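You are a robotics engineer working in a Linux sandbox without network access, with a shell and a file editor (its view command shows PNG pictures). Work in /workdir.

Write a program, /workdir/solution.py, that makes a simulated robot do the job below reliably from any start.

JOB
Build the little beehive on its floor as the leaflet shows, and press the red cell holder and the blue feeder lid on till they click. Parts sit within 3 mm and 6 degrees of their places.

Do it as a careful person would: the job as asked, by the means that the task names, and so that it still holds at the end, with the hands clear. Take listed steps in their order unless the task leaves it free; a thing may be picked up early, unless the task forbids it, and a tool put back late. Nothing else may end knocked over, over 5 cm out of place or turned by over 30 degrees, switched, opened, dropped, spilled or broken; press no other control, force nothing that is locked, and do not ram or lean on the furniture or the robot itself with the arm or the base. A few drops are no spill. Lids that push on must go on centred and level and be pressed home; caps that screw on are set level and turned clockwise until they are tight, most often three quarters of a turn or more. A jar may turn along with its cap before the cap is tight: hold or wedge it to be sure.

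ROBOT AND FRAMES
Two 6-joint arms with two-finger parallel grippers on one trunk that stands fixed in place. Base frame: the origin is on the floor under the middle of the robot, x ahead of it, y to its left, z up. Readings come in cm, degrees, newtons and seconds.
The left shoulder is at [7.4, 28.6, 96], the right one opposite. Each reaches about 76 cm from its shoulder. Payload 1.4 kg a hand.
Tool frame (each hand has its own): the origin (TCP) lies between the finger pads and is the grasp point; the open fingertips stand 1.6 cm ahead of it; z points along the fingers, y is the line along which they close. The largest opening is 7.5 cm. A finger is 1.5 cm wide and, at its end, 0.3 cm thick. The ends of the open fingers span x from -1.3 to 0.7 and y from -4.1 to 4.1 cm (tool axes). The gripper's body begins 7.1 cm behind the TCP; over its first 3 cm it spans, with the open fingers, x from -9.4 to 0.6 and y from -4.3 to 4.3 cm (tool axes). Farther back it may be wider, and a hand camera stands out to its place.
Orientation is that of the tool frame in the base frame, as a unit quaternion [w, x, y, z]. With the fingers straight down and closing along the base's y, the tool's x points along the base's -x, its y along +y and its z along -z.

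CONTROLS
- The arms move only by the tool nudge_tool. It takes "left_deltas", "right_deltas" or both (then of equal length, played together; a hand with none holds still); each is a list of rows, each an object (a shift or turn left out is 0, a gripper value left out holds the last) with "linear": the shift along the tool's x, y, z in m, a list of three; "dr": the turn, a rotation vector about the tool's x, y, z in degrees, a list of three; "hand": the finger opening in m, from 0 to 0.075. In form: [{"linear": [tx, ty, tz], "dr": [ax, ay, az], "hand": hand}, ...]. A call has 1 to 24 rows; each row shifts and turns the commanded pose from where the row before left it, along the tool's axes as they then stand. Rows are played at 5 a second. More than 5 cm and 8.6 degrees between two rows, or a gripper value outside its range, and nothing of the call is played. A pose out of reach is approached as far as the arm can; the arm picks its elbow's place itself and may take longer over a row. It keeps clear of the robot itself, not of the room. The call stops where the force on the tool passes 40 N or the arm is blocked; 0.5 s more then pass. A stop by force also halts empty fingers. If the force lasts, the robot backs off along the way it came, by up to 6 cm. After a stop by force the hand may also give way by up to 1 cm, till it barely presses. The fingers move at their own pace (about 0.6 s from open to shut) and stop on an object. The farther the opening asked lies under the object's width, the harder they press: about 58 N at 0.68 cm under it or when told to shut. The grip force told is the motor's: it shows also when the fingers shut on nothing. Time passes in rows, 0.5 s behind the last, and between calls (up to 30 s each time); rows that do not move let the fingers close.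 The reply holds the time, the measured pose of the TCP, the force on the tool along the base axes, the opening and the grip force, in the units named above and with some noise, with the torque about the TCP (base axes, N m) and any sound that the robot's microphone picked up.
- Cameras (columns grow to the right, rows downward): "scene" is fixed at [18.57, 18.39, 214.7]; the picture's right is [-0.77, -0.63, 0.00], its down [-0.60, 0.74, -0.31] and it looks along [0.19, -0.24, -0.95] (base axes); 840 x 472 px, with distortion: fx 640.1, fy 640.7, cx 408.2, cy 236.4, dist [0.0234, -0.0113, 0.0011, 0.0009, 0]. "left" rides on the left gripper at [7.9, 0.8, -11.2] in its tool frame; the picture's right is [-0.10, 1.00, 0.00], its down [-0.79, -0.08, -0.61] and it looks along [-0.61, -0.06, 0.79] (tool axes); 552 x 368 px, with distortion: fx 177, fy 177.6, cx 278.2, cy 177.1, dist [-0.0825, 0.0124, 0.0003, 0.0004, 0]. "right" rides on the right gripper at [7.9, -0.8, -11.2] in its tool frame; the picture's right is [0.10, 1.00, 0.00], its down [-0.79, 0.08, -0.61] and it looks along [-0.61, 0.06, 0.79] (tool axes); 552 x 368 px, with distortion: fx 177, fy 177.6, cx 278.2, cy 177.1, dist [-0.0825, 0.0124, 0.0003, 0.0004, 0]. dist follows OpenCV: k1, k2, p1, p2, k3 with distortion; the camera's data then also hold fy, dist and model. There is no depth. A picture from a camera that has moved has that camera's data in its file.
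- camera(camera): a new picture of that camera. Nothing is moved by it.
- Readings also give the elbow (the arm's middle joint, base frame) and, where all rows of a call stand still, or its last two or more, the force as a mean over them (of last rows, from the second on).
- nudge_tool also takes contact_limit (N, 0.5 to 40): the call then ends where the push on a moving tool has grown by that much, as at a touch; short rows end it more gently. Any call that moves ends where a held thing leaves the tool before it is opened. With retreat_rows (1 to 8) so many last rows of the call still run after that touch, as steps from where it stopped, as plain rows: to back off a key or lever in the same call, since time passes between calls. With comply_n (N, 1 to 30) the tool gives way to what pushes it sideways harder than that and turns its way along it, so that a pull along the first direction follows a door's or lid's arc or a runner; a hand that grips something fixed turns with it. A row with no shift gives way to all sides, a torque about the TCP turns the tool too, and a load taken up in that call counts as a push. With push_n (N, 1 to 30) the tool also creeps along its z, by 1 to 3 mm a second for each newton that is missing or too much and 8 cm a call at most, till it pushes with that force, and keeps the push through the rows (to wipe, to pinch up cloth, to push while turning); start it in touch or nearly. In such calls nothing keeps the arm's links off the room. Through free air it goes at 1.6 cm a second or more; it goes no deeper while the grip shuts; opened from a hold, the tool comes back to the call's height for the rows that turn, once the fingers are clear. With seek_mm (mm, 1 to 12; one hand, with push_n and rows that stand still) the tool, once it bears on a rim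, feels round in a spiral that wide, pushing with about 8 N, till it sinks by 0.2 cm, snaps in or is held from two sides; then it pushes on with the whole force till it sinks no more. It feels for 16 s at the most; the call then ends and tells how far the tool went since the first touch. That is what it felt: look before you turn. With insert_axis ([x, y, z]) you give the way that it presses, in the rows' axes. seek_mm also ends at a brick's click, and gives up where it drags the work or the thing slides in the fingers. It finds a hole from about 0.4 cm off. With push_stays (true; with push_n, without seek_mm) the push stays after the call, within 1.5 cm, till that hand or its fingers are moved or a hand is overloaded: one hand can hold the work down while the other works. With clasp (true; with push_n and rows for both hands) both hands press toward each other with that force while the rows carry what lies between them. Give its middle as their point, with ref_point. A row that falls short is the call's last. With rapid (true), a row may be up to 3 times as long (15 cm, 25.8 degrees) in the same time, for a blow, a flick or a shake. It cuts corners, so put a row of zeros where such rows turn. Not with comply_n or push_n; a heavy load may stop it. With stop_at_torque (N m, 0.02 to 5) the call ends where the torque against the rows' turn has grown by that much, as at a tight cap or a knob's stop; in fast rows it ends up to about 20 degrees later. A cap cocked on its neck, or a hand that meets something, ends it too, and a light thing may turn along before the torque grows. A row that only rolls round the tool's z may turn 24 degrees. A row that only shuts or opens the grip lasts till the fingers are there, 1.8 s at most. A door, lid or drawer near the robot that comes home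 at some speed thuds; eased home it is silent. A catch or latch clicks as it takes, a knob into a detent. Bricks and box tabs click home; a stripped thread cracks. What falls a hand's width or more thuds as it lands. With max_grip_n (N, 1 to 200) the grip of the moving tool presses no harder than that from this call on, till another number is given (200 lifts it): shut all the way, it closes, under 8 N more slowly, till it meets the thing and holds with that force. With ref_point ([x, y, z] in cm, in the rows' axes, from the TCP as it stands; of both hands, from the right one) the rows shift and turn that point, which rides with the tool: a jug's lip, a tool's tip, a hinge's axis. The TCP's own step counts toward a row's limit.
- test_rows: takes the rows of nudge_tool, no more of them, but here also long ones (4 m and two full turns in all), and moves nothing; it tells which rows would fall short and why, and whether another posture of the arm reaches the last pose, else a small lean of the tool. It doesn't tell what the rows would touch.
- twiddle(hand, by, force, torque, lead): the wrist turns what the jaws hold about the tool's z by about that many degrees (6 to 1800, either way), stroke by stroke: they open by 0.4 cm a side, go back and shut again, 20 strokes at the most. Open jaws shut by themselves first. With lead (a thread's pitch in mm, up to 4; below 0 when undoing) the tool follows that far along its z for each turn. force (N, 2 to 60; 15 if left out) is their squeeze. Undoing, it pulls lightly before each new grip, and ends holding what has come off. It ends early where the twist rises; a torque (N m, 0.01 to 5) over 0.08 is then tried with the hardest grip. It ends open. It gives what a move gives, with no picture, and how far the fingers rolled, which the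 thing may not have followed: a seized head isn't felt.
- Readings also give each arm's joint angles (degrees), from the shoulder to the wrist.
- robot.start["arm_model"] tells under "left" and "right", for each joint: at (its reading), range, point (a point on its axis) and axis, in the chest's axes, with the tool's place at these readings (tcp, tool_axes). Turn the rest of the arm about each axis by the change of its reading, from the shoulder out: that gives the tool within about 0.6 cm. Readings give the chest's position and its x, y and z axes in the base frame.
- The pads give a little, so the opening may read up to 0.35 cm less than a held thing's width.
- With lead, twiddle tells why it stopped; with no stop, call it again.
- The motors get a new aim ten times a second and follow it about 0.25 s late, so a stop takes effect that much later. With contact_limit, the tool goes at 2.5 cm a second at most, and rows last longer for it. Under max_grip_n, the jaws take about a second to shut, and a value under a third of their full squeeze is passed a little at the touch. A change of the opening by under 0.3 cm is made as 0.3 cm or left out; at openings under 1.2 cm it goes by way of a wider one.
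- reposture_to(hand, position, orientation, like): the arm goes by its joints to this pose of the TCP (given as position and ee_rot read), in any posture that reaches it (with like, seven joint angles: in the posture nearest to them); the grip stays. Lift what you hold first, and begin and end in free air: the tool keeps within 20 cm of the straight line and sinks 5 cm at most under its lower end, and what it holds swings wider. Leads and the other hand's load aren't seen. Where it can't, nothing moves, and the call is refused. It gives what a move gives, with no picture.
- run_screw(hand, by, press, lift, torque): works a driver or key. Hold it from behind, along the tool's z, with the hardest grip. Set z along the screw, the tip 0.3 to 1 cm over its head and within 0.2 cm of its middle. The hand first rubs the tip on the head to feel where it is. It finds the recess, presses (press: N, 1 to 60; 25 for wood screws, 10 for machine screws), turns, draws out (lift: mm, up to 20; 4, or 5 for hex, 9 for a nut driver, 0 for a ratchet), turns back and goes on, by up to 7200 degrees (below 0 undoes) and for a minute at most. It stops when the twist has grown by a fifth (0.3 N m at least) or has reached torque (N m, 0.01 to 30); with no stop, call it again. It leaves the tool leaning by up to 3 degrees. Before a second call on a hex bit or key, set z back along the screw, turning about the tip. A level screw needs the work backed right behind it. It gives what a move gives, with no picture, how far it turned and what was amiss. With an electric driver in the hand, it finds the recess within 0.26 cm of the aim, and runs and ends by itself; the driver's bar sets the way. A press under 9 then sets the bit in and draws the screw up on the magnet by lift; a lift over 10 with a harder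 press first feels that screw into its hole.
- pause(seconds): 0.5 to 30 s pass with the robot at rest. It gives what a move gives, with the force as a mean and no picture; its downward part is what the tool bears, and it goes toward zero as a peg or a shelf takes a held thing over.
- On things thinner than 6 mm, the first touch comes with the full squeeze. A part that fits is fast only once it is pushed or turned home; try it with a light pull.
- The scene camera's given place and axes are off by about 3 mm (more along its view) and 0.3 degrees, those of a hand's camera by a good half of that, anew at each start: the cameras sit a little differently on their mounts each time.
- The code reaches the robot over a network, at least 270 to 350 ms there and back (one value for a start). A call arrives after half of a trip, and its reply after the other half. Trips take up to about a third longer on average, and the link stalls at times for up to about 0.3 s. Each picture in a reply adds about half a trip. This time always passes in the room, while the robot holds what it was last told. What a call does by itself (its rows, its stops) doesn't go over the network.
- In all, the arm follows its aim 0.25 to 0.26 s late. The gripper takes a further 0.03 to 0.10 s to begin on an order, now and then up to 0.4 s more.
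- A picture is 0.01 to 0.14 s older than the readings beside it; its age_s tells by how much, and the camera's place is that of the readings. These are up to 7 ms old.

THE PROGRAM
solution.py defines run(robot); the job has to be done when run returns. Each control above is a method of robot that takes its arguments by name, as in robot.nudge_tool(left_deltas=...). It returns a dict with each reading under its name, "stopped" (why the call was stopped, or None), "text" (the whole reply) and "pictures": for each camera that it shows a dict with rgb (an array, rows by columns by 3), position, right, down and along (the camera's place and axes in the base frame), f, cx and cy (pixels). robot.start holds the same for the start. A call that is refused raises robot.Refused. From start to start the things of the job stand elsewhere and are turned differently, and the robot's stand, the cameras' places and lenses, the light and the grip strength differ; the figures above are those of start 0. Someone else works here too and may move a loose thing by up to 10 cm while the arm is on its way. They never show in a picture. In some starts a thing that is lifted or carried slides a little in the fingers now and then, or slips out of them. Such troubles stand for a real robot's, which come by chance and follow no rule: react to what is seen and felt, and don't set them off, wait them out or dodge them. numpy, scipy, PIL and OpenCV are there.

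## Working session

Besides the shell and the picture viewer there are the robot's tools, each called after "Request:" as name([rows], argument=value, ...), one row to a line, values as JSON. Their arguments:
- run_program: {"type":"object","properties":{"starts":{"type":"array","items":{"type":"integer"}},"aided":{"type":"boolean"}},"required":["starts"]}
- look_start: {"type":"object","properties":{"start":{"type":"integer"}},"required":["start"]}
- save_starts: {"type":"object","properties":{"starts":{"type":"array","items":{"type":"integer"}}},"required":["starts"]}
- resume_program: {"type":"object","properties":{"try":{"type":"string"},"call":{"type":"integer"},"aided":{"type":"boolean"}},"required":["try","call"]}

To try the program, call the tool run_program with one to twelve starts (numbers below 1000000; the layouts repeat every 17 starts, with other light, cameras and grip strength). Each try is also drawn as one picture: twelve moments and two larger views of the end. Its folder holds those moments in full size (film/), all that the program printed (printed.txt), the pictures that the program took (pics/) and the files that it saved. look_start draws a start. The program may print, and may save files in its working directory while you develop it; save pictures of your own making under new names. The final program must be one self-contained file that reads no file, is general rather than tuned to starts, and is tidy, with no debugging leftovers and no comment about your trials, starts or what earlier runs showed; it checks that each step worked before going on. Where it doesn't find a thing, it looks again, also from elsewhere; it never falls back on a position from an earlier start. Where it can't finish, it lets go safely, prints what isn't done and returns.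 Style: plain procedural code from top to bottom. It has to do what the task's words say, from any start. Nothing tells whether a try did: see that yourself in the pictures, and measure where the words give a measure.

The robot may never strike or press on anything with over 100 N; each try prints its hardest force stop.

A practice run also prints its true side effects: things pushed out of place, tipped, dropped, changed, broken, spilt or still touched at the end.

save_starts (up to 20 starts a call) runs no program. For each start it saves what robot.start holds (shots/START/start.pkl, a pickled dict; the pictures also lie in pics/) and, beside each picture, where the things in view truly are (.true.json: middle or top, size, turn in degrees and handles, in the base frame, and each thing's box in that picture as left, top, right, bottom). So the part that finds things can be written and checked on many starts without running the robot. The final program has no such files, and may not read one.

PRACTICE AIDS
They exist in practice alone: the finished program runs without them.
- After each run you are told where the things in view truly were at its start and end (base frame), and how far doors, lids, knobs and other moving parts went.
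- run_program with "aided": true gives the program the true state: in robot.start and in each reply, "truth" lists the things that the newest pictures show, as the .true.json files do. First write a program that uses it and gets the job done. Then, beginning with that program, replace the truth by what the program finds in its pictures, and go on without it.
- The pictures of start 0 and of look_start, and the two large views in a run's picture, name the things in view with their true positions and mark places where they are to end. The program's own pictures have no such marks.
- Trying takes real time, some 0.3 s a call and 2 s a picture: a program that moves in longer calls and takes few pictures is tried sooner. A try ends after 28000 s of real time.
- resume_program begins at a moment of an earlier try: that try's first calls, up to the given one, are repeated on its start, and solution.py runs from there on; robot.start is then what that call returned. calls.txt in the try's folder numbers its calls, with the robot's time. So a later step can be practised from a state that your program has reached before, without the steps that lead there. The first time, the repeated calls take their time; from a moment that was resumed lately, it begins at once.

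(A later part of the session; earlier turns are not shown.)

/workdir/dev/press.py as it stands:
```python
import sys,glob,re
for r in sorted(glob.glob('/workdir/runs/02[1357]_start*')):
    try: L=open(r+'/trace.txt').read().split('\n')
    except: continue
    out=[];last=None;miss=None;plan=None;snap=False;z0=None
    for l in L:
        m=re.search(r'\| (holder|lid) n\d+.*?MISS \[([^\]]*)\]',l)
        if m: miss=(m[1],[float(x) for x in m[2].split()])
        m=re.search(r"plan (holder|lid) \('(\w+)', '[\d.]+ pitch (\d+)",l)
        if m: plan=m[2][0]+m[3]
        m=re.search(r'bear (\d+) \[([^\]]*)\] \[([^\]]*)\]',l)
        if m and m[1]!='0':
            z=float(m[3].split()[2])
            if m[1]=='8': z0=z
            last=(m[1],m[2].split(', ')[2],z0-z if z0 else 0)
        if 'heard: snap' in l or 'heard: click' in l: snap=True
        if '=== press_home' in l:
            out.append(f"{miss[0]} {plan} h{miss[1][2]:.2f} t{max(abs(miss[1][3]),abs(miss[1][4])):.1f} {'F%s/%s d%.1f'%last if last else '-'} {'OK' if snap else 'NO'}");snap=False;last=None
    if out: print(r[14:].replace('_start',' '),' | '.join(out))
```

```bash
cd /workdir && export OMP_NUM_THREADS=1 OPENBLAS_NUM_THREADS=1 && sed -i 's#02\[1357\]_start#0[23][013579]_start#' dev/press.py && python dev/press.py | tail -50; grep -n "bear\|plan lid\|TROUBLE\|snap" runs/030_start219/trace.txt | tail -40
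```

```text
020 18 holder r22 h0.55 t1.3 F25/21.7 d0.0 OK | lid l22 h0.07 t0.5 F25/23.2 d0.0 OK
020 19 holder r8 h0.62 t1.0 F25/22.3 d0.0 OK | lid l30 h0.25 t0.3 F25/22.7 d0.0 OK
020 21 holder r8 h0.62 t1.8 F25/21.8 d0.0 OK | lid l30 h0.28 t0.9 F20/17.2 d0.0 OK
020 23 holder r15 h0.26 t1.6 F25/22.7 d0.0 OK | lid l15 h0.07 t1.2 F20/17.7 d0.0 OK
020 25 holder r30 h0.61 t1.4 F25/22.0 d0.0 OK | lid l30 h0.10 t1.0 F20/18.7 d0.0 OK
020 28 holder r15 h0.58 t0.5 F25/20.5 d0.0 OK | lid l38 h0.12 t0.9 F15/12.4 d0.0 OK
020 32 holder l22 h0.65 t1.4 F25/20.5 d0.0 OK | lid l38 h0.19 t1.8 F15/14.0 d0.0 NO | lid r22 h0.07 t0.5 F25/22.8 d0.0 OK
025 17 holder r15 h0.63 t1.0 F23/20.5 d0.8 OK | lid l22 h0.14 t0.8 F17/16.8 d0.3 OK
025 24 holder r15 h0.48 t0.4 F20/18.2 d0.7 OK | lid l22 h0.11 t0.6 F20/18.2 d0.5 OK
025 26 holder r30 h0.63 t2.1 F23/20.5 d1.0 OK | lid l15 h0.08 t0.9 F23/22.1 d0.4 OK
025 30 holder r22 h0.65 t1.7 F20/16.1 d0.6 OK | lid l22 h0.06 t0.3 F14/11.1 d0.3 OK
025 31 holder l30 h0.64 t1.2 F26/22.2 d1.2 OK | lid l0 h0.14 t0.7 F17/15.4 d0.2 OK
025 33 holder r8 h0.43 t1.7 F35/33.2 d1.3 NO
025 37 holder l22 h0.65 t0.6 F23/18.3 d0.9 OK | lid l0 h0.16 t0.8 F11/12.8 d0.1 OK
025 49 holder l22 h0.61 t0.3 F23/18.8 d0.9 OK | lid l38 h0.12 t1.6 F17/16.6 d0.4 NO | lid r22 h0.12 t1.1 F23/20.3 d0.7 OK
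027 22 holder r8 h0.53 t0.9 F26/23.5 d0.9 OK | lid l15 h0.10 t0.9 F17/15.5 d0.3 OK
027 36 holder r15 h0.63 t1.0 F32/28.3 d1.6 NO | holder l15 h0.10 t0.8 F17/15.8 d0.2 OK | lid l30 h0.05 t0.5 F23/20.9 d0.7 OK
027 44 holder r8 h0.54 t1.1 F23/19.0 d0.7 OK | lid l0 h0.12 t0.9 F23/21.7 d0.5 OK
027 46 holder r0 h0.56 t1.3 F35/35.6 d1.4 NO | holder r8 h0.09 t0.6 F20/18.0 d0.4 OK | lid l22 h0.07 t0.4 F20/17.7 d0.5 OK
027 47 holder r22 h0.52 t1.4 F35/33.4 d1.0 NO
027 48 holder l15 h0.30 t1.1 F32/29.7 d1.1 NO | holder r15 h0.51 t2.7 F35/31.0 d1.1 OK | lid l0 h0.11 t1.0 F20/18.6 d0.3 OK
027 50 holder r8 h0.52 t1.4 F20/17.6 d0.7 OK | lid l22 h0.04 t0.3 F14/13.5 d0.3 OK
027 51 holder r15 h0.36 t1.9 F26/23.9 d1.1 OK | lid l30 h0.08 t0.3 F20/18.6 d0.4 OK
027 52 holder r15 h0.62 t0.7 F20/16.9 d0.5 OK | lid l22 h0.13 t1.1 F20/19.0 d0.3 OK
027 54 holder l22 h0.29 t0.7 F29/26.0 d1.3 NO | holder r8 h0.60 t7.5 F29/26.4 d1.0 OK | lid l0 h0.12 t0.2 F23/20.9 d0.4 OK
027 58 holder r15 h0.64 t0.5 F20/17.9 d0.7 OK | lid l30 h0.08 t0.5 F14/14.6 d0.3 OK
030 202 holder l22 h0.66 t0.6 F23/21.2 d1.0 OK | lid l38 h0.13 t1.5 F35/14.5 d0.4 NO | lid r22 h0.09 t0.2 F20/17.3 d0.5 OK
030 211 holder r15 h0.66 t3.0 F20/18.5 d0.7 OK | lid l30 h0.08 t0.5 F35/17.9 d0.4 NO | lid r15 h0.17 t0.6 F23/21.4 d0.4 OK
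030 212 holder r22 h0.66 t0.5 F23/20.8 d1.0 OK | lid l30 h0.19 t0.5 F20/17.0 d0.4 OK
030 215 holder r15 h0.54 t1.6 F26/22.0 d1.0 OK | lid l38 h0.13 t0.8 F26/16.1 d0.4 OK
030 219 holder l22 h0.63 t1.6 F20/17.6 d0.9 OK | lid l38 h0.16 t1.5 F35/15.5 d0.3 NO | lid r22 h0.17 t0.6 F23/18.8 d0.7 OK
030 220 holder r0 h0.64 t0.8 F20/17.0 d0.7 OK | lid l22 h0.09 t0.7 F20/20.2 d0.5 OK
030 223 holder r15 h0.62 t1.3 F20/18.0 d0.9 OK | lid l30 h0.16 t1.4 F23/18.3 d0.4 OK
030 229 holder l30 h0.61 t0.5 F35/20.1 d0.6 NO | holder r15 h0.26 t0.7 F26/23.9 d0.9 OK | lid l22 h0.07 t0.8 F23/22.0 d0.4 OK
590:[594 1155s] bear 8 [2.4, -1.0, 5.9] [41.16 -5.7  89.29]
591:[595 1157s] bear 11 [1.8, -1.2, 8.4] [41.12 -5.68 89.17]
592:[596 1158s] bear 14 [-1.3, 0.3, 11.2] [41.05 -5.6  88.99]
593:[597 1160s] bear 17 [0.0, -0.9, 15.2] [40.98 -5.6  88.86]
594:[598 1161s] TEXT heard: snap
595:[598 1161s] bear 20 [0.7, -0.3, 17.6] [40.88 -5.6  88.43]
597:[599 1164s] bear 0 [-1.4, 0.1, 1.0] [41.15 -5.77 88.85]
669:[675 1309s] plan lid ('left', '4.5 pitch 38 open 4.1 0')
691:[703 1369s] bear 8 [1.0, -0.6, 7.9] [49.63 -5.13 91.28]
692:[704 1371s] bear 11 [1.4, -0.3, 12.7] [49.56 -5.16 91.16]
693:[705 1372s] bear 14 [0.0, -0.2, 12.9] [49.42 -5.12 91.  ]
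694:[706 1374s] bear 17 [0.3, -0.7, 16.1] [49.4  -5.13 90.94]
695:[707 1375s] bear 20 [0.9, -0.4, 14.6] [49.4  -5.14 90.94]
696:[708 1376s] bear 23 [1.6, -0.6, 15.6] [49.4  -5.14 90.94]
697:[709 1378s] bear 26 [1.3, 0.2, 15.7] [49.4  -5.14 90.94]
698:[710 1379s] bear 29 [1.3, -0.8, 15.7] [49.4  -5.14 90.94]
699:[711 1380s] bear 32 [1.1, -0.8, 16.0] [49.4  -5.14 90.94]
700:[712 1381s] bear 35 [0.8, -1.8, 15.5] [49.4  -5.15 90.94]
702:[713 1385s] bear 0 [-0.5, 0.7, 2.4] [49.7  -5.28 91.48]
707:[718 1392s] TROUBLE the lid doesn't sit right
708:[719 1395s] bear 0 [2.6, -1.6, 1.3] [49.61 -5.17 95.58]
709:[720 1396s] bear 0 [1.1, 1.9, 0.3] [ 40.93 -13.76 105.69]
715:[727 1406s] plan lid ('right', '2.3 pitch 22 open 4.1 0')
723:[736 1428s] bear 8 [2.1, 1.0, 5.6] [49.91 -6.37 91.5 ]
724:[737 1430s] bear 11 [0.0, -0.5, 8.1] [49.82 -6.34 91.38]
725:[738 1432s] bear 14 [1.1, 1.2, 10.9] [49.74 -6.36 91.25]
726:[739 1433s] bear 17 [-2.5, -1.2, 12.9] [49.68 -6.44 91.15]
727:[740 1435s] bear 20 [-1.4, -0.8, 16.5] [49.67 -6.47 91.02]
728:[741 1436s] TEXT heard: snap
729:[741 1436s] bear 23 [0.0, -0.2, 18.8] [49.66 -6.43 90.85]
731:[742 1440s] bear 0 [2.2, 2.3, 3.5] [49.99 -6.32 91.58]
759:[767 1496s] TROUBLE the roof isn't where it was expected
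760:[768 1499s] bear 0 [0.2, 0.3, 0.0] [51.87 17.69 86.39]
761:[769 1500s] bear 0 [0.4, 0.0, 1.6] [49.91 -6.23 96.54]
```

```bash
cd /workdir && sed -n 55,153p src/f_parts.py; cat dev/lint.py; cat mk.sh
```

```text
            "along": unit(np.vstack([np.diff(line, axis=0) for line in lines]))}


OUTLINES = {**SHAPES, **dict.fromkeys(HANDS, finger_outline(7.5))}


def make_rim(height, key=0.0, play=(0.09, 0.09), roomy=True, depth=0.12):
    """An edge that a part can catch on, at a height above its seat. key: the height, in the part, of what has to fit.
    play: how far off it may be in x and y. roomy: whether there is room for a run-up above the edge. depth: how far
    under the edge the part is safely in."""
    return {"height": height, "key": key * UP, "play": np.array(play), "roomy": roomy, "depth": depth}


def grasp_at(x, y, z, heading, pitch):
    """The tool's pose with its fingertips down to this place."""
    return tool_pose((x, y, z + 0.5 * abs(np.sin(np.radians(pitch)))), heading, pitch) @ shifted(-0.15, 0, -1.6)


def make_part(fold, weight, holds, carrier=None, seat=(0, 0, 0), rims=(make_rim(0),), lift=0.0, clicks=False, flat=90):
    """fold: in how many turns the part looks the same. weight: in newtons. holds: where the fingertips take it, as
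    (x, y, z, heading, width). lift: from how high it has to come straight down. flat: the pitch from which on the
    hand's camera sees it too nearly edge-on."""
    grasps = [(grasp_at(*hold, pitch), width,
               ((pitch - 10) / 20 if clicks else pitch / 55) ** 2 + 3 * (width > 6.5) + max(pitch - flat, 0))
              for *hold, width in holds for pitch in np.arange(-30, 61, 7.5)]
    return {"turns": np.array([turned(z=360 * i / fold) for i in range(fold)]), "round": fold > 2, "weight": weight,
            **{column: np.array(values) for column, values in zip(("grasps", "widths", "costs"), zip(*grasps))},
            "carrier": carrier, "seat": shifted(*seat), "rims": rims, "lift": max(lift, rims[0]["height"]),
            "clicks": clicks}


PARTS = {
    "floor": make_part(1, 2.0, [(x, -0.4, 1.75, heading, 1.4) for x in (-8.2, 8.2) for heading in (-90, 90)]
                       + [(0, 6, 1.75, heading, 1.0) for heading in (0, 180)]),
    "grille": make_part(2, 0.3, [(0, 0, 0.65, 0, 1.1)], "floor", (0, 0, 0.85), [make_rim(0.55)], 3.1),
    "block": make_part(2, 0.1, [(0, 0, 0.4, 0, 1.2), (0, 0, 0.4, 90, 6.8)], "floor", (0, -5.95, 1.4),
                       [make_rim(1.6, play=(0.09, 0.13)), make_rim(0.4, play=(0.3, 0.09), roomy=False)]),
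    "box": make_part(2, 2.6, [(side * 8.2, 0, 6.8, 90, 1.4) for side in (-1, 1)]
                     + [(0, side * 6, 6.3, 0, 1.0) for side in (-1, 1)], "floor", (0, 0, 3), [make_rim(0.9)]),
    **{name: make_part(2, 0.5, [(0, 0, 6.65, 90, 1.6)], "box", (x, 0, 1.3),
                       [make_rim(6.7, play=(0.35, 0.22), roomy=False, depth=0.45), make_rim(1.0, key=6.7)], 8.3)
       for name, x in zip(FRAMES + ["dummy"], (-6, -3, 0, 3, 6))},
    "crown": make_part(1, 1.2, [(1.25, 0, 1.05, heading, 1.3) for heading in (-90, 90)], "box", (0, 0, 9.05),
                       [make_rim(0.75)]),
    "holder": make_part(24, 0.1, [(0, 0, 1.05, 0, 2.8)], "crown", (4.8, 0, 0.14), [make_rim(0.66)], 2.4, clicks=True),
    "dish": make_part(24, 0.3, [(0, 0, 1.3, 0, 6.0)], "crown", (-4.2, 0, 0.2), [make_rim(0.6)], 2.2),
    "cup": make_part(24, 0.1, [(0, 0, 0.7, 0, 2.5)], "dish", (0, 0, 0.85), [make_rim(1.45)], 2.1),
    "lid": make_part(24, 0.2, [(0, 0, 0.9, 0, 1.7)], "dish", (0, 0, 2.6), [make_rim(0.4)], clicks=True),
    "roof": make_part(2, 3.0, [(x, 0, 6.45, 0, 2.0) for x in (0.5, 2)], "box", (0, 0, 8.55), [make_rim(1.45)], 5.3,
                      flat=45)}
HOOKS = [turned(z=turn) @ grasp_at(0, 1.35 + 1.4 * np.tan(np.radians(pitch)), 6.35, 90, pitch)
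         for turn in (0, 180) for pitch in np.arange(15, 53, 7.5)]      # the fingers down behind the roof's handle
HOOK_OPENING = 4.0
RESTS = {name: [shifted(z=TABLE)] for name in SHAPES}       # how a thing can lie on the table; upright first
TIPPED_GRASP = 7.0                                          # the cost of a grasp that is meant for a tipped part


def allow_tipping(name, turns, holds):
    """Adds the rests after these turns, the first of them on the side, and grasps for the part as it lies there. The
    holds are (x, y, z, heading, pitch, width) in the axes of the table, from the part's origin."""
    part = PARTS[name]
    RESTS[name] += [shifted(z=TABLE - carried(turn, SHAPES[name]["points"])[:, 2].min()) @ turn for turn in turns]
    for *hold, width in holds:
        part.update(grasps=np.vstack([part["grasps"], [inverse(turns[0]) @ grasp_at(*hold)]]),
                    widths=np.r_[part["widths"], width], costs=np.r_[part["costs"], TIPPED_GRASP])


def holds_across(height, depth, width):
    """Holds that shut across a tipped part at this height, so that it can be stood up by pitching the hand."""
    return [(height, 0, -depth, heading, pitch, width) for heading in (0, 180) for pitch in (-40, 0, 50)]


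for thin in IN_STAND:
    allow_tipping(thin, [turned(y=88)],
                  [(7.15, side * 5.75, -0.35, side * 90, pitch, 0.9) for side in (-1, 1) for pitch in (0, -25)])
allow_tipping("block", [turned(y=90) @ turned(z=90), turned(y=180)],
              holds_across(0.7, 0.15, 6.8) + holds_across(1.0, 0.15, 6.8)
              + [(0.78, y, -0.15, heading, pitch, 1.55) for y, heading, pitch in corners((-2, 2), (-90, 90), (0, 30))])
allow_tipping("holder", [turned(y=90), turned(y=180)], holds_across(1.2, 0.6, 2.8))
allow_tipping("dish", [turned(y=90), turned(y=180)], holds_across(1.6, 0.8, 6.0))
allow_tipping("cup", [turned(y=90)], holds_across(0.98, 0.55, 2.5))
BUILT = []


def size_of(name):
    return length(SHAPES[name]["high"] - SHAPES[name]["low"])


def is_round(name):
    return name in PARTS and PARTS[name]["round"]


def seat_in_hive(name):
    part = PARTS[name]
    return part["seat"] if part["carrier"] is None else seat_in_hive(part["carrier"]) @ part["seat"]


def seat_of(name):
    return where(PARTS[name]["carrier"]) @ PARTS[name]["seat"]
import ast,builtins,collections,symtable
src=open('/workdir/solution.py').read();t=ast.parse(src)
uses=collections.Counter(n.id for n in ast.walk(t) if isinstance(n,ast.Name) and isinstance(n.ctx,ast.Load))
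top=[]
for n in t.body:
    if isinstance(n,(ast.FunctionDef,ast.ClassDef)): top.append(n.name)
    elif isinstance(n,(ast.Import,ast.ImportFrom)): top+=[(a.asname or a.name).split('.')[0] for a in n.names]
    else: top+=[x.id for x in ast.walk(n) if isinstance(x,ast.Name) and isinstance(x.ctx,ast.Store)]
print('unused top',[n for n in dict.fromkeys(top) if not uses[n]])
def walk(s):
    for y in s.get_symbols():
        if y.is_global() and y.is_referenced() and y.get_name() not in top and not hasattr(builtins,y.get_name()): print('UNDEFINED',y.get_name(),s.get_name())
    for c in s.get_children(): walk(c)
walk(symtable.symtable(src,'s','exec'))
for f in ast.walk(t):
    if isinstance(f,ast.FunctionDef):
        st={x.id for x in ast.walk(f) if isinstance(x,ast.Name) and isinstance(x.ctx,ast.Store)}|{a.arg for a in f.args.args}
        ld={x.id for x in ast.walk(f) if isinstance(x,ast.Name) and isinstance(x.ctx,ast.Load)}
        if st-ld-{'_'}: print('unused local',f.name,st-ld-{'_'})
print('long',[(i+1,len(l)) for i,l in enumerate(src.split('\n')) if len(l)>120])
#!/bin/bash
cd /workdir; if [ "$1" = final ]; then cat src/*.py > solution.py; else cat src/*.py dev/hook.py $1 > solution.py; fi; python -c "import ast;ast.parse(open('solution.py').read())"; wc -l solution.py
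```

```bash
cd /workdir && ./mk.sh final && python dev/lint.py && rm -rf src_031 && cp -r src src_031 && grep -n "DEV\|truth\|open(" solution.py | head
```

```text
2409 solution.py
unused top []
long []
```

Request:
run_program(starts=[312,313,314,315,316,317,318,319,320,321], aided=false)

```text
start 312: the program ran to its end; ended at 1568 s after 754 calls; force stops 0; side effects: none; picture: runs/031_start312/film.png
truly, at the start (base frame, cm): hive floor middle [53.5, -2.5, 75.9], turned 96.0 degrees; floor grille middle [31.0, 0.9, 74.8], turned -94.0 degrees; entrance block middle [39.6, 3.5, 74.8], turned -111.0 degrees; brood box middle [62.0, -28.8, 78.9], turned -88.0 degrees; comb frame middle [36.7, -21.6, 79.0], turned -89.0 degrees; comb frame middle [36.8, -24.9, 79.0], turned -89.0 degrees; comb frame middle [36.9, -31.7, 79.0], turned -89.0 degrees; comb frame middle [37.0, -35.1, 79.0], turned -89.0 degrees; dummy board middle [36.9, -28.3, 79.0], turned -89.0 degrees; crown board middle [33.5, 18.5, 75.2], turned 92.0 degrees; feeder dish middle [30.9, -14.2, 75.5], turned -111.0 degrees; feeder cup middle [49.6, -33.2, 74.9], turned 85.0 degrees; hive roof middle [59.4, 25.3, 77.9], turned 13.0 degrees; queen cell holder middle [47.3, -15.7, 75.0], turned -96.0 degrees; feeder lid middle [38.6, 38.2, 74.9], turned -12.0 degrees; frame stand middle [36.9, -28.3, 78.1], turned -89.0 degrees
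truly, at the end (base frame, cm): hive floor middle [35.9, -1.0, 75.9], turned 0.0 degrees; entrance block middle [35.9, -5.6, 76.2], turned 0.0 degrees; brood box middle [36.0, 0.4, 81.9], turned 0.0 degrees; hive roof middle [36.0, 0.4, 89.3], turned -1.0 degrees; frame stand middle [36.9, -28.3, 78.1], turned -89.0 degrees; float middle [34.0, 47.0, 75.1], turned -90.0 degrees; bowl hood middle [34.0, 56.5, 77.4], turned -90.0 degrees; cream spout middle [51.4, 49.0, 76.2], turned -90.0 degrees

start 313: the program ran to its end; ended at 1539 s after 767 calls; force stops 0; side effects: none; picture: runs/031_start313/film.png
truly, at the start (base frame, cm): hive floor middle [53.3, -12.8, 75.9], turned -171.0 degrees; floor grille middle [32.1, -7.6, 74.8], turned -83.0 degrees; entrance block middle [40.2, -6.6, 74.8], turned -90.0 degrees; brood box middle [62.3, -36.1, 78.9], turned 94.0 degrees; comb frame middle [45.1, -28.0, 79.0], turned -83.0 degrees; comb frame middle [45.6, -31.4, 79.0], turned -83.0 degrees; comb frame middle [46.4, -38.1, 79.0], turned -83.0 degrees; comb frame middle [46.8, -41.5, 79.0], turned -83.0 degrees; dummy board middle [46.0, -34.8, 79.0], turned -83.0 degrees; crown board middle [33.8, 11.4, 75.2], turned -87.0 degrees; feeder dish middle [28.1, -23.8, 75.5], turned -126.0 degrees; feeder cup middle [35.5, -20.0, 74.9], turned 94.0 degrees; hive roof middle [56.5, 11.3, 77.9], turned 93.0 degrees; queen cell holder middle [39.2, -13.7, 75.0], turned -99.0 degrees; feeder lid middle [35.2, 32.1, 74.9], turned -124.0 degrees; frame stand middle [46.0, -34.8, 78.1], turned -83.0 degrees
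truly, at the end (base frame, cm): hive floor middle [38.8, -12.0, 75.9], turned -75.0 degrees; entrance block middle [34.5, -13.2, 76.2], turned -75.0 degrees; brood box middle [40.3, -11.6, 81.9], turned 106.0 degrees; hive roof middle [40.3, -11.7, 89.3], turned 105.0 degrees; float middle [34.0, 42.0, 75.1], turned -90.0 degrees; frame stand middle [46.0, -34.8, 78.1], turned -83.0 degrees; cream spout middle [51.4, 44.0, 76.2], turned -90.0 degrees

start 314: the program ran to its end; ended at 1919 s after 941 calls; force stops 0; side effects: hive cup on the floor; picture: runs/031_start314/film.png
truly, at the start (base frame, cm): hive floor middle [67.1, -5.8, 75.9], turned -109.0 degrees; floor grille middle [41.5, 0.5, 74.8], turned -83.0 degrees; entrance block middle [51.5, 2.1, 74.8], turned 36.0 degrees; brood box middle [69.7, -29.0, 78.9], turned -97.0 degrees; comb frame middle [43.6, -20.9, 79.0], turned -88.0 degrees; comb frame middle [43.7, -24.3, 79.0], turned -88.0 degrees; comb frame middle [43.9, -31.1, 79.0], turned -88.0 degrees; comb frame middle [44.0, -34.5, 79.0], turned -88.0 degrees; dummy board middle [43.8, -27.7, 79.0], turned -88.0 degrees; crown board middle [47.5, 19.1, 75.2], turned -84.0 degrees; feeder dish middle [42.9, -13.9, 75.5], turned -84.0 degrees; feeder cup middle [55.8, -33.6, 74.9], turned 5.0 degrees; hive roof middle [67.3, 24.0, 77.9], turned -96.0 degrees; queen cell holder middle [52.5, -9.9, 75.0], turned -113.0 degrees; feeder lid middle [44.4, 39.0, 74.9], turned -107.0 degrees; frame stand middle [43.8, -27.7, 78.1], turned -88.0 degrees
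truly, at the end (base frame, cm): hive floor middle [44.8, -4.1, 75.9], turned -89.0 degrees; entrance block middle [40.4, -4.2, 76.2], turned 91.0 degrees; brood box middle [46.4, -4.1, 81.9], turned -89.0 degrees; crown board middle [46.4, -4.1, 87.2], turned -90.0 degrees; feeder dish middle [46.4, 0.1, 87.7], turned -103.0 degrees; hive roof middle [67.3, 24.0, 77.9], turned -96.0 degrees; queen cell holder middle [46.4, -8.9, 87.1], turned -70.0 degrees; feeder lid middle [44.4, 39.0, 74.9], turned -107.0 degrees; frame stand middle [43.9, -27.7, 78.1], turned -88.0 degrees; float middle [44.0, 47.0, 75.1], turned -90.0 degrees; bowl hood middle [44.0, 56.5, 77.4], turned -90.0 degrees
Setback: the cup slipped out of the fingers
Setback: the cup can't be found
Setback: the cup can't be found
Setback: the cup can't be found
Setback: the cup can't be found
Setback: the cup can't be found
Setback: the cup can't be found
Setback: the cup can't be found
Setback: the cup can't be found
Setback: the cup can't be found
Not done: cup, lid, roof

start 315: the program ran to its end; ended at 1553 s after 751 calls; force stops 0; side effects: none; picture: runs/031_start315/film.png
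truly, at the start (base frame, cm): hive floor middle [48.3, -5.9, 75.9], turned -80.0 degrees; floor grille middle [33.7, -0.9, 74.8], turned -87.0 degrees; entrance block middle [64.3, -10.5, 74.8], turned -94.0 degrees; brood box middle [56.3, -27.5, 78.9], turned 2.0 degrees; comb frame middle [38.4, -23.1, 79.0], turned -88.0 degrees; comb frame middle [38.5, -26.5, 79.0], turned -88.0 degrees; comb frame middle [38.7, -33.3, 79.0], turned -88.0 degrees; comb frame middle [38.8, -36.7, 79.0], turned -88.0 degrees; dummy board middle [38.6, -29.9, 79.0], turned -88.0 degrees; crown board middle [36.0, 15.3, 75.2], turned 6.0 degrees; feeder dish middle [29.9, -14.6, 75.5], turned -111.0 degrees; feeder cup middle [49.0, -38.3, 74.9], turned 155.0 degrees; hive roof middle [54.9, 20.6, 77.9], turned -89.0 degrees; queen cell holder middle [28.3, -31.2, 75.0], turned -65.0 degrees; feeder lid middle [37.6, 36.8, 74.9], turned 120.0 degrees; frame stand middle [38.6, -29.9, 78.1], turned -88.0 degrees
truly, at the end (base frame, cm): hive floor middle [38.4, -6.1, 75.9], turned 1.0 degrees; entrance block middle [38.4, -10.5, 76.2], turned -179.0 degrees; brood box middle [38.4, -4.6, 81.9], turned 1.0 degrees; hive roof middle [38.4, -4.5, 89.3], turned 1.0 degrees; frame stand middle [38.7, -29.9, 78.1], turned -88.0 degrees; float middle [34.0, 47.0, 75.1], turned -90.0 degrees; bowl hood middle [34.0, 56.5, 77.4], turned -90.0 degrees; cream spout middle [51.4, 49.0, 76.2], turned -90.0 degrees

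start 316: the program ran to its end; ended at 1606 s after 766 calls; force stops 0; side effects: none; picture: runs/031_start316/film.png
truly, at the start (base frame, cm): hive floor middle [53.0, -4.0, 75.9], turned -16.0 degrees; floor grille middle [32.6, -3.8, 74.8], turned 97.0 degrees; entrance block middle [39.4, -2.8, 74.8], turned -93.0 degrees; brood box middle [56.5, -30.1, 78.9], turned -92.0 degrees; comb frame middle [33.9, -23.5, 79.0], turned -86.0 degrees; comb frame middle [34.1, -26.8, 79.0], turned -86.0 degrees; comb frame middle [34.5, -33.6, 79.0], turned -86.0 degrees; comb frame middle [34.7, -37.0, 79.0], turned -86.0 degrees; dummy board middle [34.3, -30.2, 79.0], turned -86.0 degrees; crown board middle [36.5, 17.1, 75.2], turned -94.0 degrees; feeder dish middle [29.0, -15.8, 75.5], turned -88.0 degrees; feeder cup middle [43.4, -18.2, 74.9], turned 152.0 degrees; hive roof middle [56.1, 22.4, 77.9], turned -87.0 degrees; queen cell holder middle [44.8, -30.4, 75.0], turned 93.0 degrees; feeder lid middle [32.5, 33.7, 74.9], turned 56.0 degrees; frame stand middle [34.3, -30.2, 78.1], turned -86.0 degrees
truly, at the end (base frame, cm): hive floor middle [34.4, -4.1, 75.9], turned -90.0 degrees; entrance block middle [29.9, -4.1, 76.2], turned -90.0 degrees; brood box middle [35.9, -4.1, 81.9], turned 89.0 degrees; hive roof middle [35.9, -4.1, 89.3], turned -91.0 degrees; frame stand middle [34.3, -30.2, 78.1], turned -86.0 degrees; cream spout middle [51.4, 49.0, 76.2], turned -90.0 degrees

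start 317: the program ran to its end; ended at 1842 s after 937 calls; force stops 0; side effects: none; picture: runs/031_start317/film.png
truly, at the start (base frame, cm): hive floor middle [62.8, -16.3, 75.9], turned -86.0 degrees; floor grille middle [42.7, -12.4, 74.8], turned -86.0 degrees; entrance block middle [50.7, -14.8, 74.8], turned -73.0 degrees; brood box middle [70.9, -40.9, 78.9], turned -90.0 degrees; comb frame middle [47.4, -32.6, 79.0], turned -85.0 degrees; comb frame middle [47.7, -36.0, 79.0], turned -85.0 degrees; comb frame middle [48.3, -42.8, 79.0], turned -85.0 degrees; comb frame middle [48.6, -46.1, 79.0], turned -85.0 degrees; dummy board middle [48.0, -39.4, 79.0], turned -85.0 degrees; crown board middle [44.5, 8.6, 75.2], turned -85.0 degrees; feeder dish middle [38.7, -24.0, 75.5], turned -133.0 degrees; feeder cup middle [37.5, -34.5, 74.9], turned 14.0 degrees; hive roof middle [63.0, 7.5, 77.9], turned -96.0 degrees; queen cell holder middle [48.7, -21.6, 75.0], turned -96.0 degrees; feeder lid middle [45.7, 24.9, 74.9], turned 88.0 degrees; frame stand middle [48.0, -39.4, 78.1], turned -85.0 degrees
truly, at the end (base frame, cm): hive floor middle [44.1, -16.6, 75.9], turned -90.0 degrees; entrance block middle [39.6, -16.6, 76.2], turned 90.0 degrees; brood box middle [45.6, -16.6, 81.9], turned -90.0 degrees; hive roof middle [45.6, -16.6, 89.3], turned -91.0 degrees; bowl hood middle [44.0, 46.5, 77.4], turned -90.0 degrees; float middle [44.0, 37.0, 75.1], turned -90.0 degrees; frame stand middle [48.0, -39.4, 78.1], turned -85.0 degrees; bowl base middle [44.0, 57.5, 78.6], turned -90.0 degrees
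Setback: the holder doesn't sit right
Setback: the lid doesn't sit right

start 318: the program ran to its end; ended at 1675 s after 814 calls; force stops 0; side effects: none; picture: runs/031_start318/film.png
truly, at the start (base frame, cm): hive floor middle [57.5, -7.5, 75.9], turned -90.0 degrees; floor grille middle [35.3, 0.2, 74.8], turned -88.0 degrees; entrance block middle [44.4, 2.6, 74.8], turned -21.0 degrees; brood box middle [61.2, -31.4, 78.9], turned -89.0 degrees; comb frame middle [42.0, -22.4, 79.0], turned -80.0 degrees; comb frame middle [42.6, -25.7, 79.0], turned -80.0 degrees; comb frame middle [43.9, -32.4, 79.0], turned -80.0 degrees; comb frame middle [44.5, -35.8, 79.0], turned -80.0 degrees; dummy board middle [43.3, -29.1, 79.0], turned -80.0 degrees; crown board middle [40.7, 16.1, 75.2], turned -89.0 degrees; feeder dish middle [37.2, -10.4, 75.5], turned -65.0 degrees; feeder cup middle [44.0, -2.4, 74.9], turned -74.0 degrees; hive roof middle [60.8, 13.5, 77.9], turned -12.0 degrees; queen cell holder middle [44.8, -9.6, 75.0], turned -110.0 degrees; feeder lid middle [43.4, 38.1, 74.9], turned 74.0 degrees; frame stand middle [43.3, -29.1, 78.1], turned -80.0 degrees
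truly, at the end (base frame, cm): hive floor middle [40.2, -5.7, 75.9], turned -90.0 degrees; entrance block middle [35.7, -5.7, 76.2], turned -89.0 degrees; brood box middle [41.7, -5.6, 81.9], turned -90.0 degrees; hive roof middle [41.7, -5.7, 89.3], turned -90.0 degrees; frame stand middle [43.3, -29.1, 78.1], turned -80.0 degrees; float middle [39.0, 47.0, 75.1], turned -90.0 degrees; bowl hood middle [39.0, 56.5, 77.4], turned -90.0 degrees

start 319: the program ran to its end; ended at 2008 s after 1000 calls; force stops 0; side effects: none; picture: runs/031_start319/film.png
truly, at the start (base frame, cm): hive floor middle [46.6, -11.6, 75.9], turned 96.0 degrees; floor grille middle [26.5, 0.4, 74.8], turned 99.0 degrees; entrance block middle [45.4, 6.7, 74.8], turned -106.0 degrees; brood box middle [53.9, -38.1, 78.9], turned 90.0 degrees; comb frame middle [35.2, -29.1, 79.0], turned -95.0 degrees; comb frame middle [35.0, -32.5, 79.0], turned -95.0 degrees; comb frame middle [34.4, -39.3, 79.0], turned -95.0 degrees; comb frame middle [34.2, -42.7, 79.0], turned -95.0 degrees; dummy board middle [34.7, -35.9, 79.0], turned -95.0 degrees; crown board middle [30.2, 17.4, 75.2], turned -101.0 degrees; feeder dish middle [28.6, -18.1, 75.5], turned 129.0 degrees; feeder cup middle [45.9, -24.6, 74.9], turned -103.0 degrees; hive roof middle [59.8, 23.4, 77.9], turned -176.0 degrees; queen cell holder middle [59.9, -20.2, 75.0], turned -121.0 degrees; feeder lid middle [54.4, 8.1, 74.9], turned -128.0 degrees; frame stand middle [34.7, -35.9, 78.1], turned -95.0 degrees
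truly, at the end (base frame, cm): hive floor middle [37.4, -7.1, 75.9], turned -30.0 degrees; entrance block middle [35.1, -11.0, 76.2], turned 150.0 degrees; brood box middle [38.2, -5.7, 81.9], turned 150.0 degrees; hive roof middle [38.5, -7.0, 90.6], turned 149.0 degrees; frame stand middle [34.7, -35.9, 78.1], turned -95.0 degrees; float middle [29.0, 42.0, 75.1], turned -90.0 degrees; cream spout middle [46.4, 44.0, 76.2], turned -90.0 degrees
Setback: the holder doesn't sit right
Setback: the roof slipped out of the fingers
Setback: the roof isn't where it was expected
Setback: the roof isn't where it was expected
Setback: the roof isn't where it was expected
Setback: the roof isn't where it was expected
Setback: the roof isn't where it was expected
Setback: the roof isn't where it was expected
Setback: the roof isn't where it was expected
Setback: the roof isn't where it was expected
Setback: the roof doesn't sit right
Not done: roof

start 320: the program ran to its end; ended at 1999 s after 955 calls; force stops 0; side effects: none; picture: runs/031_start320/film.png
truly, at the start (base frame, cm): hive floor middle [53.1, -9.3, 75.9], turned -180.0 degrees; floor grille middle [25.7, 0.5, 74.8], turned -84.0 degrees; entrance block middle [39.3, 0.7, 74.8], turned 152.0 degrees; brood box middle [52.4, -31.1, 78.9], turned 28.0 degrees; comb frame middle [30.9, -22.1, 79.0], turned -86.0 degrees; comb frame middle [31.1, -25.5, 79.0], turned -86.0 degrees; comb frame middle [31.6, -32.3, 79.0], turned -86.0 degrees; comb frame middle [31.9, -35.7, 79.0], turned -86.0 degrees; dummy board middle [31.4, -28.9, 79.0], turned -86.0 degrees; crown board middle [30.9, 20.3, 75.2], turned -92.0 degrees; feeder dish middle [23.3, -13.9, 75.5], turned 148.0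 degrees; feeder cup middle [59.1, 4.4, 74.9], turned -111.0 degrees; hive roof middle [51.6, 22.2, 77.9], turned -131.0 degrees; queen cell holder middle [34.4, -12.7, 75.0], turned 15.0 degrees; feeder lid middle [32.8, 35.9, 74.9], turned -10.0 degrees; frame stand middle [31.4, -28.9, 78.1], turned -86.0 degrees
truly, at the end (base frame, cm): hive floor middle [31.2, -3.3, 75.9], turned -90.0 degrees; entrance block middle [26.8, -3.4, 76.2], turned -89.0 degrees; brood box middle [32.7, -3.3, 81.9], turned 90.0 degrees; hive roof middle [32.7, -3.3, 89.3], turned 90.0 degrees; frame stand middle [31.4, -28.9, 78.1], turned -86.0 degrees; cream spout middle [46.4, 49.0, 76.2], turned -90.0 degrees
Setback: the dish isn't where it was expected
Setback: the frame 2 won't go in

start 321: the program ran to its end; ended at 2056 s after 1034 calls; force stops 0; side effects: none; picture: runs/031_start321/film.png
truly, at the start (base frame, cm): hive floor middle [62.7, -12.4, 75.9], turned -178.0 degrees; floor grille middle [42.8, -1.9, 74.8], turned -81.0 degrees; entrance block middle [52.5, 1.0, 74.8], turned -2.0 degrees; brood box middle [62.3, -33.4, 78.9], turned -87.0 degrees; comb frame middle [44.1, -26.6, 79.0], turned -88.0 degrees; comb frame middle [44.2, -30.0, 79.0], turned -88.0 degrees; comb frame middle [44.4, -36.8, 79.0], turned -88.0 degrees; comb frame middle [44.5, -40.2, 79.0], turned -88.0 degrees; dummy board middle [44.3, -33.4, 79.0], turned -88.0 degrees; crown board middle [46.2, 16.8, 75.2], turned -86.0 degrees; feeder dish middle [42.2, -19.6, 75.5], turned -102.0 degrees; feeder cup middle [49.5, -18.6, 74.9], turned -81.0 degrees; hive roof middle [66.7, 15.2, 77.9], turned -102.0 degrees; queen cell holder middle [49.8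, -10.5, 75.0], turned -115.0 degrees; feeder lid middle [44.5, 32.0, 74.9], turned 134.0 degrees; frame stand middle [44.3, -33.4, 78.1], turned -88.0 degrees
truly, at the end (base frame, cm): hive floor middle [46.3, -4.5, 75.9], turned -180.0 degrees; brood box middle [46.3, -6.0, 81.9], turned 1.0 degrees; hive roof middle [46.2, -6.0, 89.3], turned 0.0 degrees; frame stand middle [44.4, -33.4, 78.1], turned -88.0 degrees; float middle [44.0, 42.0, 75.1], turned -90.0 degrees; bowl hood middle [44.0, 51.5, 77.4], turned -90.0 degrees
Setback: the box doesn't sit right
Setback: the lid doesn't sit right
```

```bash
cd /workdir; ls runs/031_start319 | head; ls runs/031_start319/pics | wc -l; tail -150 runs/031_start319/calls.txt | cut -c1-170
```

```text
calls.txt
film
film.png
pics
printed.txt
solution.py
724
851 1673.0 s test_rows
852 1678.7 s nudge_tool
853 1679.7 s nudge_tool
854 1680.1 s camera
855 1680.6 s camera
856 1681.0 s camera
857 1688.1 s test_rows
858 1692.6 s nudge_tool
859 1693.3 s test_rows
860 1699.0 s nudge_tool
861 1700.4 s nudge_tool
862 1700.8 s camera
863 1701.2 s camera
864 1705.3 s nudge_tool
865 1706.8 s nudge_tool
866 1707.2 s test_rows
867 1711.8 s nudge_tool
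868 1712.1 s test_rows
869 1717.8 s nudge_tool
870 1719.2 s nudge_tool
871 1719.6 s camera
872 1720.1 s camera
873 1720.6 s camera
874 1727.3 s test_rows
875 1731.6 s nudge_tool
876 1732.3 s test_rows
877 1738.0 s nudge_tool
878 1739.6 s nudge_tool
879 1740.0 s camera
880 1740.4 s camera
881 1744.7 s nudge_tool
882 1746.0 s nudge_tool
883 1746.3 s test_rows
884 1750.6 s nudge_tool
885 1750.9 s test_rows
886 1756.9 s nudge_tool
887 1758.5 s nudge_tool
888 1758.8 s camera
889 1759.3 s camera
890 1760.0 s camera
891 1766.6 s test_rows
892 1771.3 s nudge_tool
893 1772.0 s test_rows
894 1777.7 s nudge_tool
895 1778.0 s camera
896 1778.5 s camera
897 1783.8 s nudge_tool
898 1785.2 s nudge_tool
899 1785.6 s test_rows
900 1790.3 s nudge_tool
901 1790.6 s test_rows
902 1796.1 s nudge_tool
903 1796.4 s camera
904 1796.9 s camera
905 1797.3 s camera
906 1803.9 s test_rows
907 1808.2 s nudge_tool
908 1809.1 s test_rows
909 1814.7 s nudge_tool
910 1815.9 s nudge_tool
911 1816.2 s camera
912 1816.7 s camera
913 1822.6 s nudge_tool
914 1823.8 s nudge_tool
915 1824.2 s test_rows
916 1828.4 s nudge_tool
917 1828.8 s test_rows
918 1834.5 s nudge_tool
919 1835.5 s nudge_tool
920 1835.8 s camera
921 1836.3 s camera
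922 1836.8 s camera
923 1843.9 s test_rows
924 1848.6 s nudge_tool
925 1849.3 s test_rows
926 1854.7 s nudge_tool
927 1855.0 s camera
928 1855.5 s camera
929 1861.0 s nudge_tool
930 1862.2 s nudge_tool
931 1862.6 s test_rows
932 1867.2 s nudge_tool
933 1867.5 s test_rows
934 1872.8 s nudge_tool
935 1873.2 s camera
936 1873.8 s camera
937 1874.3 s camera
938 1881.8 s test_rows
939 1886.0 s nudge_tool
940 1886.8 s test_rows
941 1892.5 s nudge_tool
942 1894.2 s nudge_tool
943 1894.6 s camera
944 1895.0 s camera
945 1899.0 s test_rows
946 1904.8 s nudge_tool
947 1906.6 s nudge_tool
948 1907.0 s test_rows
949 1909.7 s nudge_tool
950 1910.0 s camera
951 1913.2 s nudge_tool
952 1915.2 s nudge_tool
953 1915.6 s camera
954 1918.4 s nudge_tool
955 1920.0 s nudge_tool
956 1922.8 s nudge_tool
957 1923.2 s camera
958 1924.8 s test_rows
959 1930.5 s nudge_tool
960 1933.1 s nudge_tool
961 1933.8 s test_rows
962 1938.5 s nudge_tool
963 1938.8 s camera
964 1939.3 s camera
965 1943.4 s nudge_tool
966 1943.8 s camera
967 1944.3 s camera
968 1948.2 s nudge_tool
969 1948.5 s camera
970 1949.0 s camera
971 1953.0 s nudge_tool
972 1955.7 s nudge_tool
973 1958.3 s nudge_tool
974 1958.7 s camera
975 1959.1 s camera
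976 1963.1 s nudge_tool
977 1965.7 s nudge_tool
978 1966.0 s camera
979 1966.5 s camera
980 1969.9 s nudge_tool
981 1970.2 s camera
982 1970.7 s camera
983 1974.1 s nudge_tool
984 1974.4 s camera
985 1974.8 s camera
986 1978.2 s nudge_tool
987 1980.5 s nudge_tool
988 1982.7 s nudge_tool
989 1985.3 s nudge_tool
990 1987.1 s nudge_tool
991 1989.2 s nudge_tool
992 1992.0 s nudge_tool
993 1992.3 s camera
994 1992.8 s camera
995 1996.5 s nudge_tool
996 1997.7 s nudge_tool
997 1998.0 s test_rows
998 2003.5 s nudge_tool
999 2003.8 s test_rows
1000 2008.0 s nudge_tool
```

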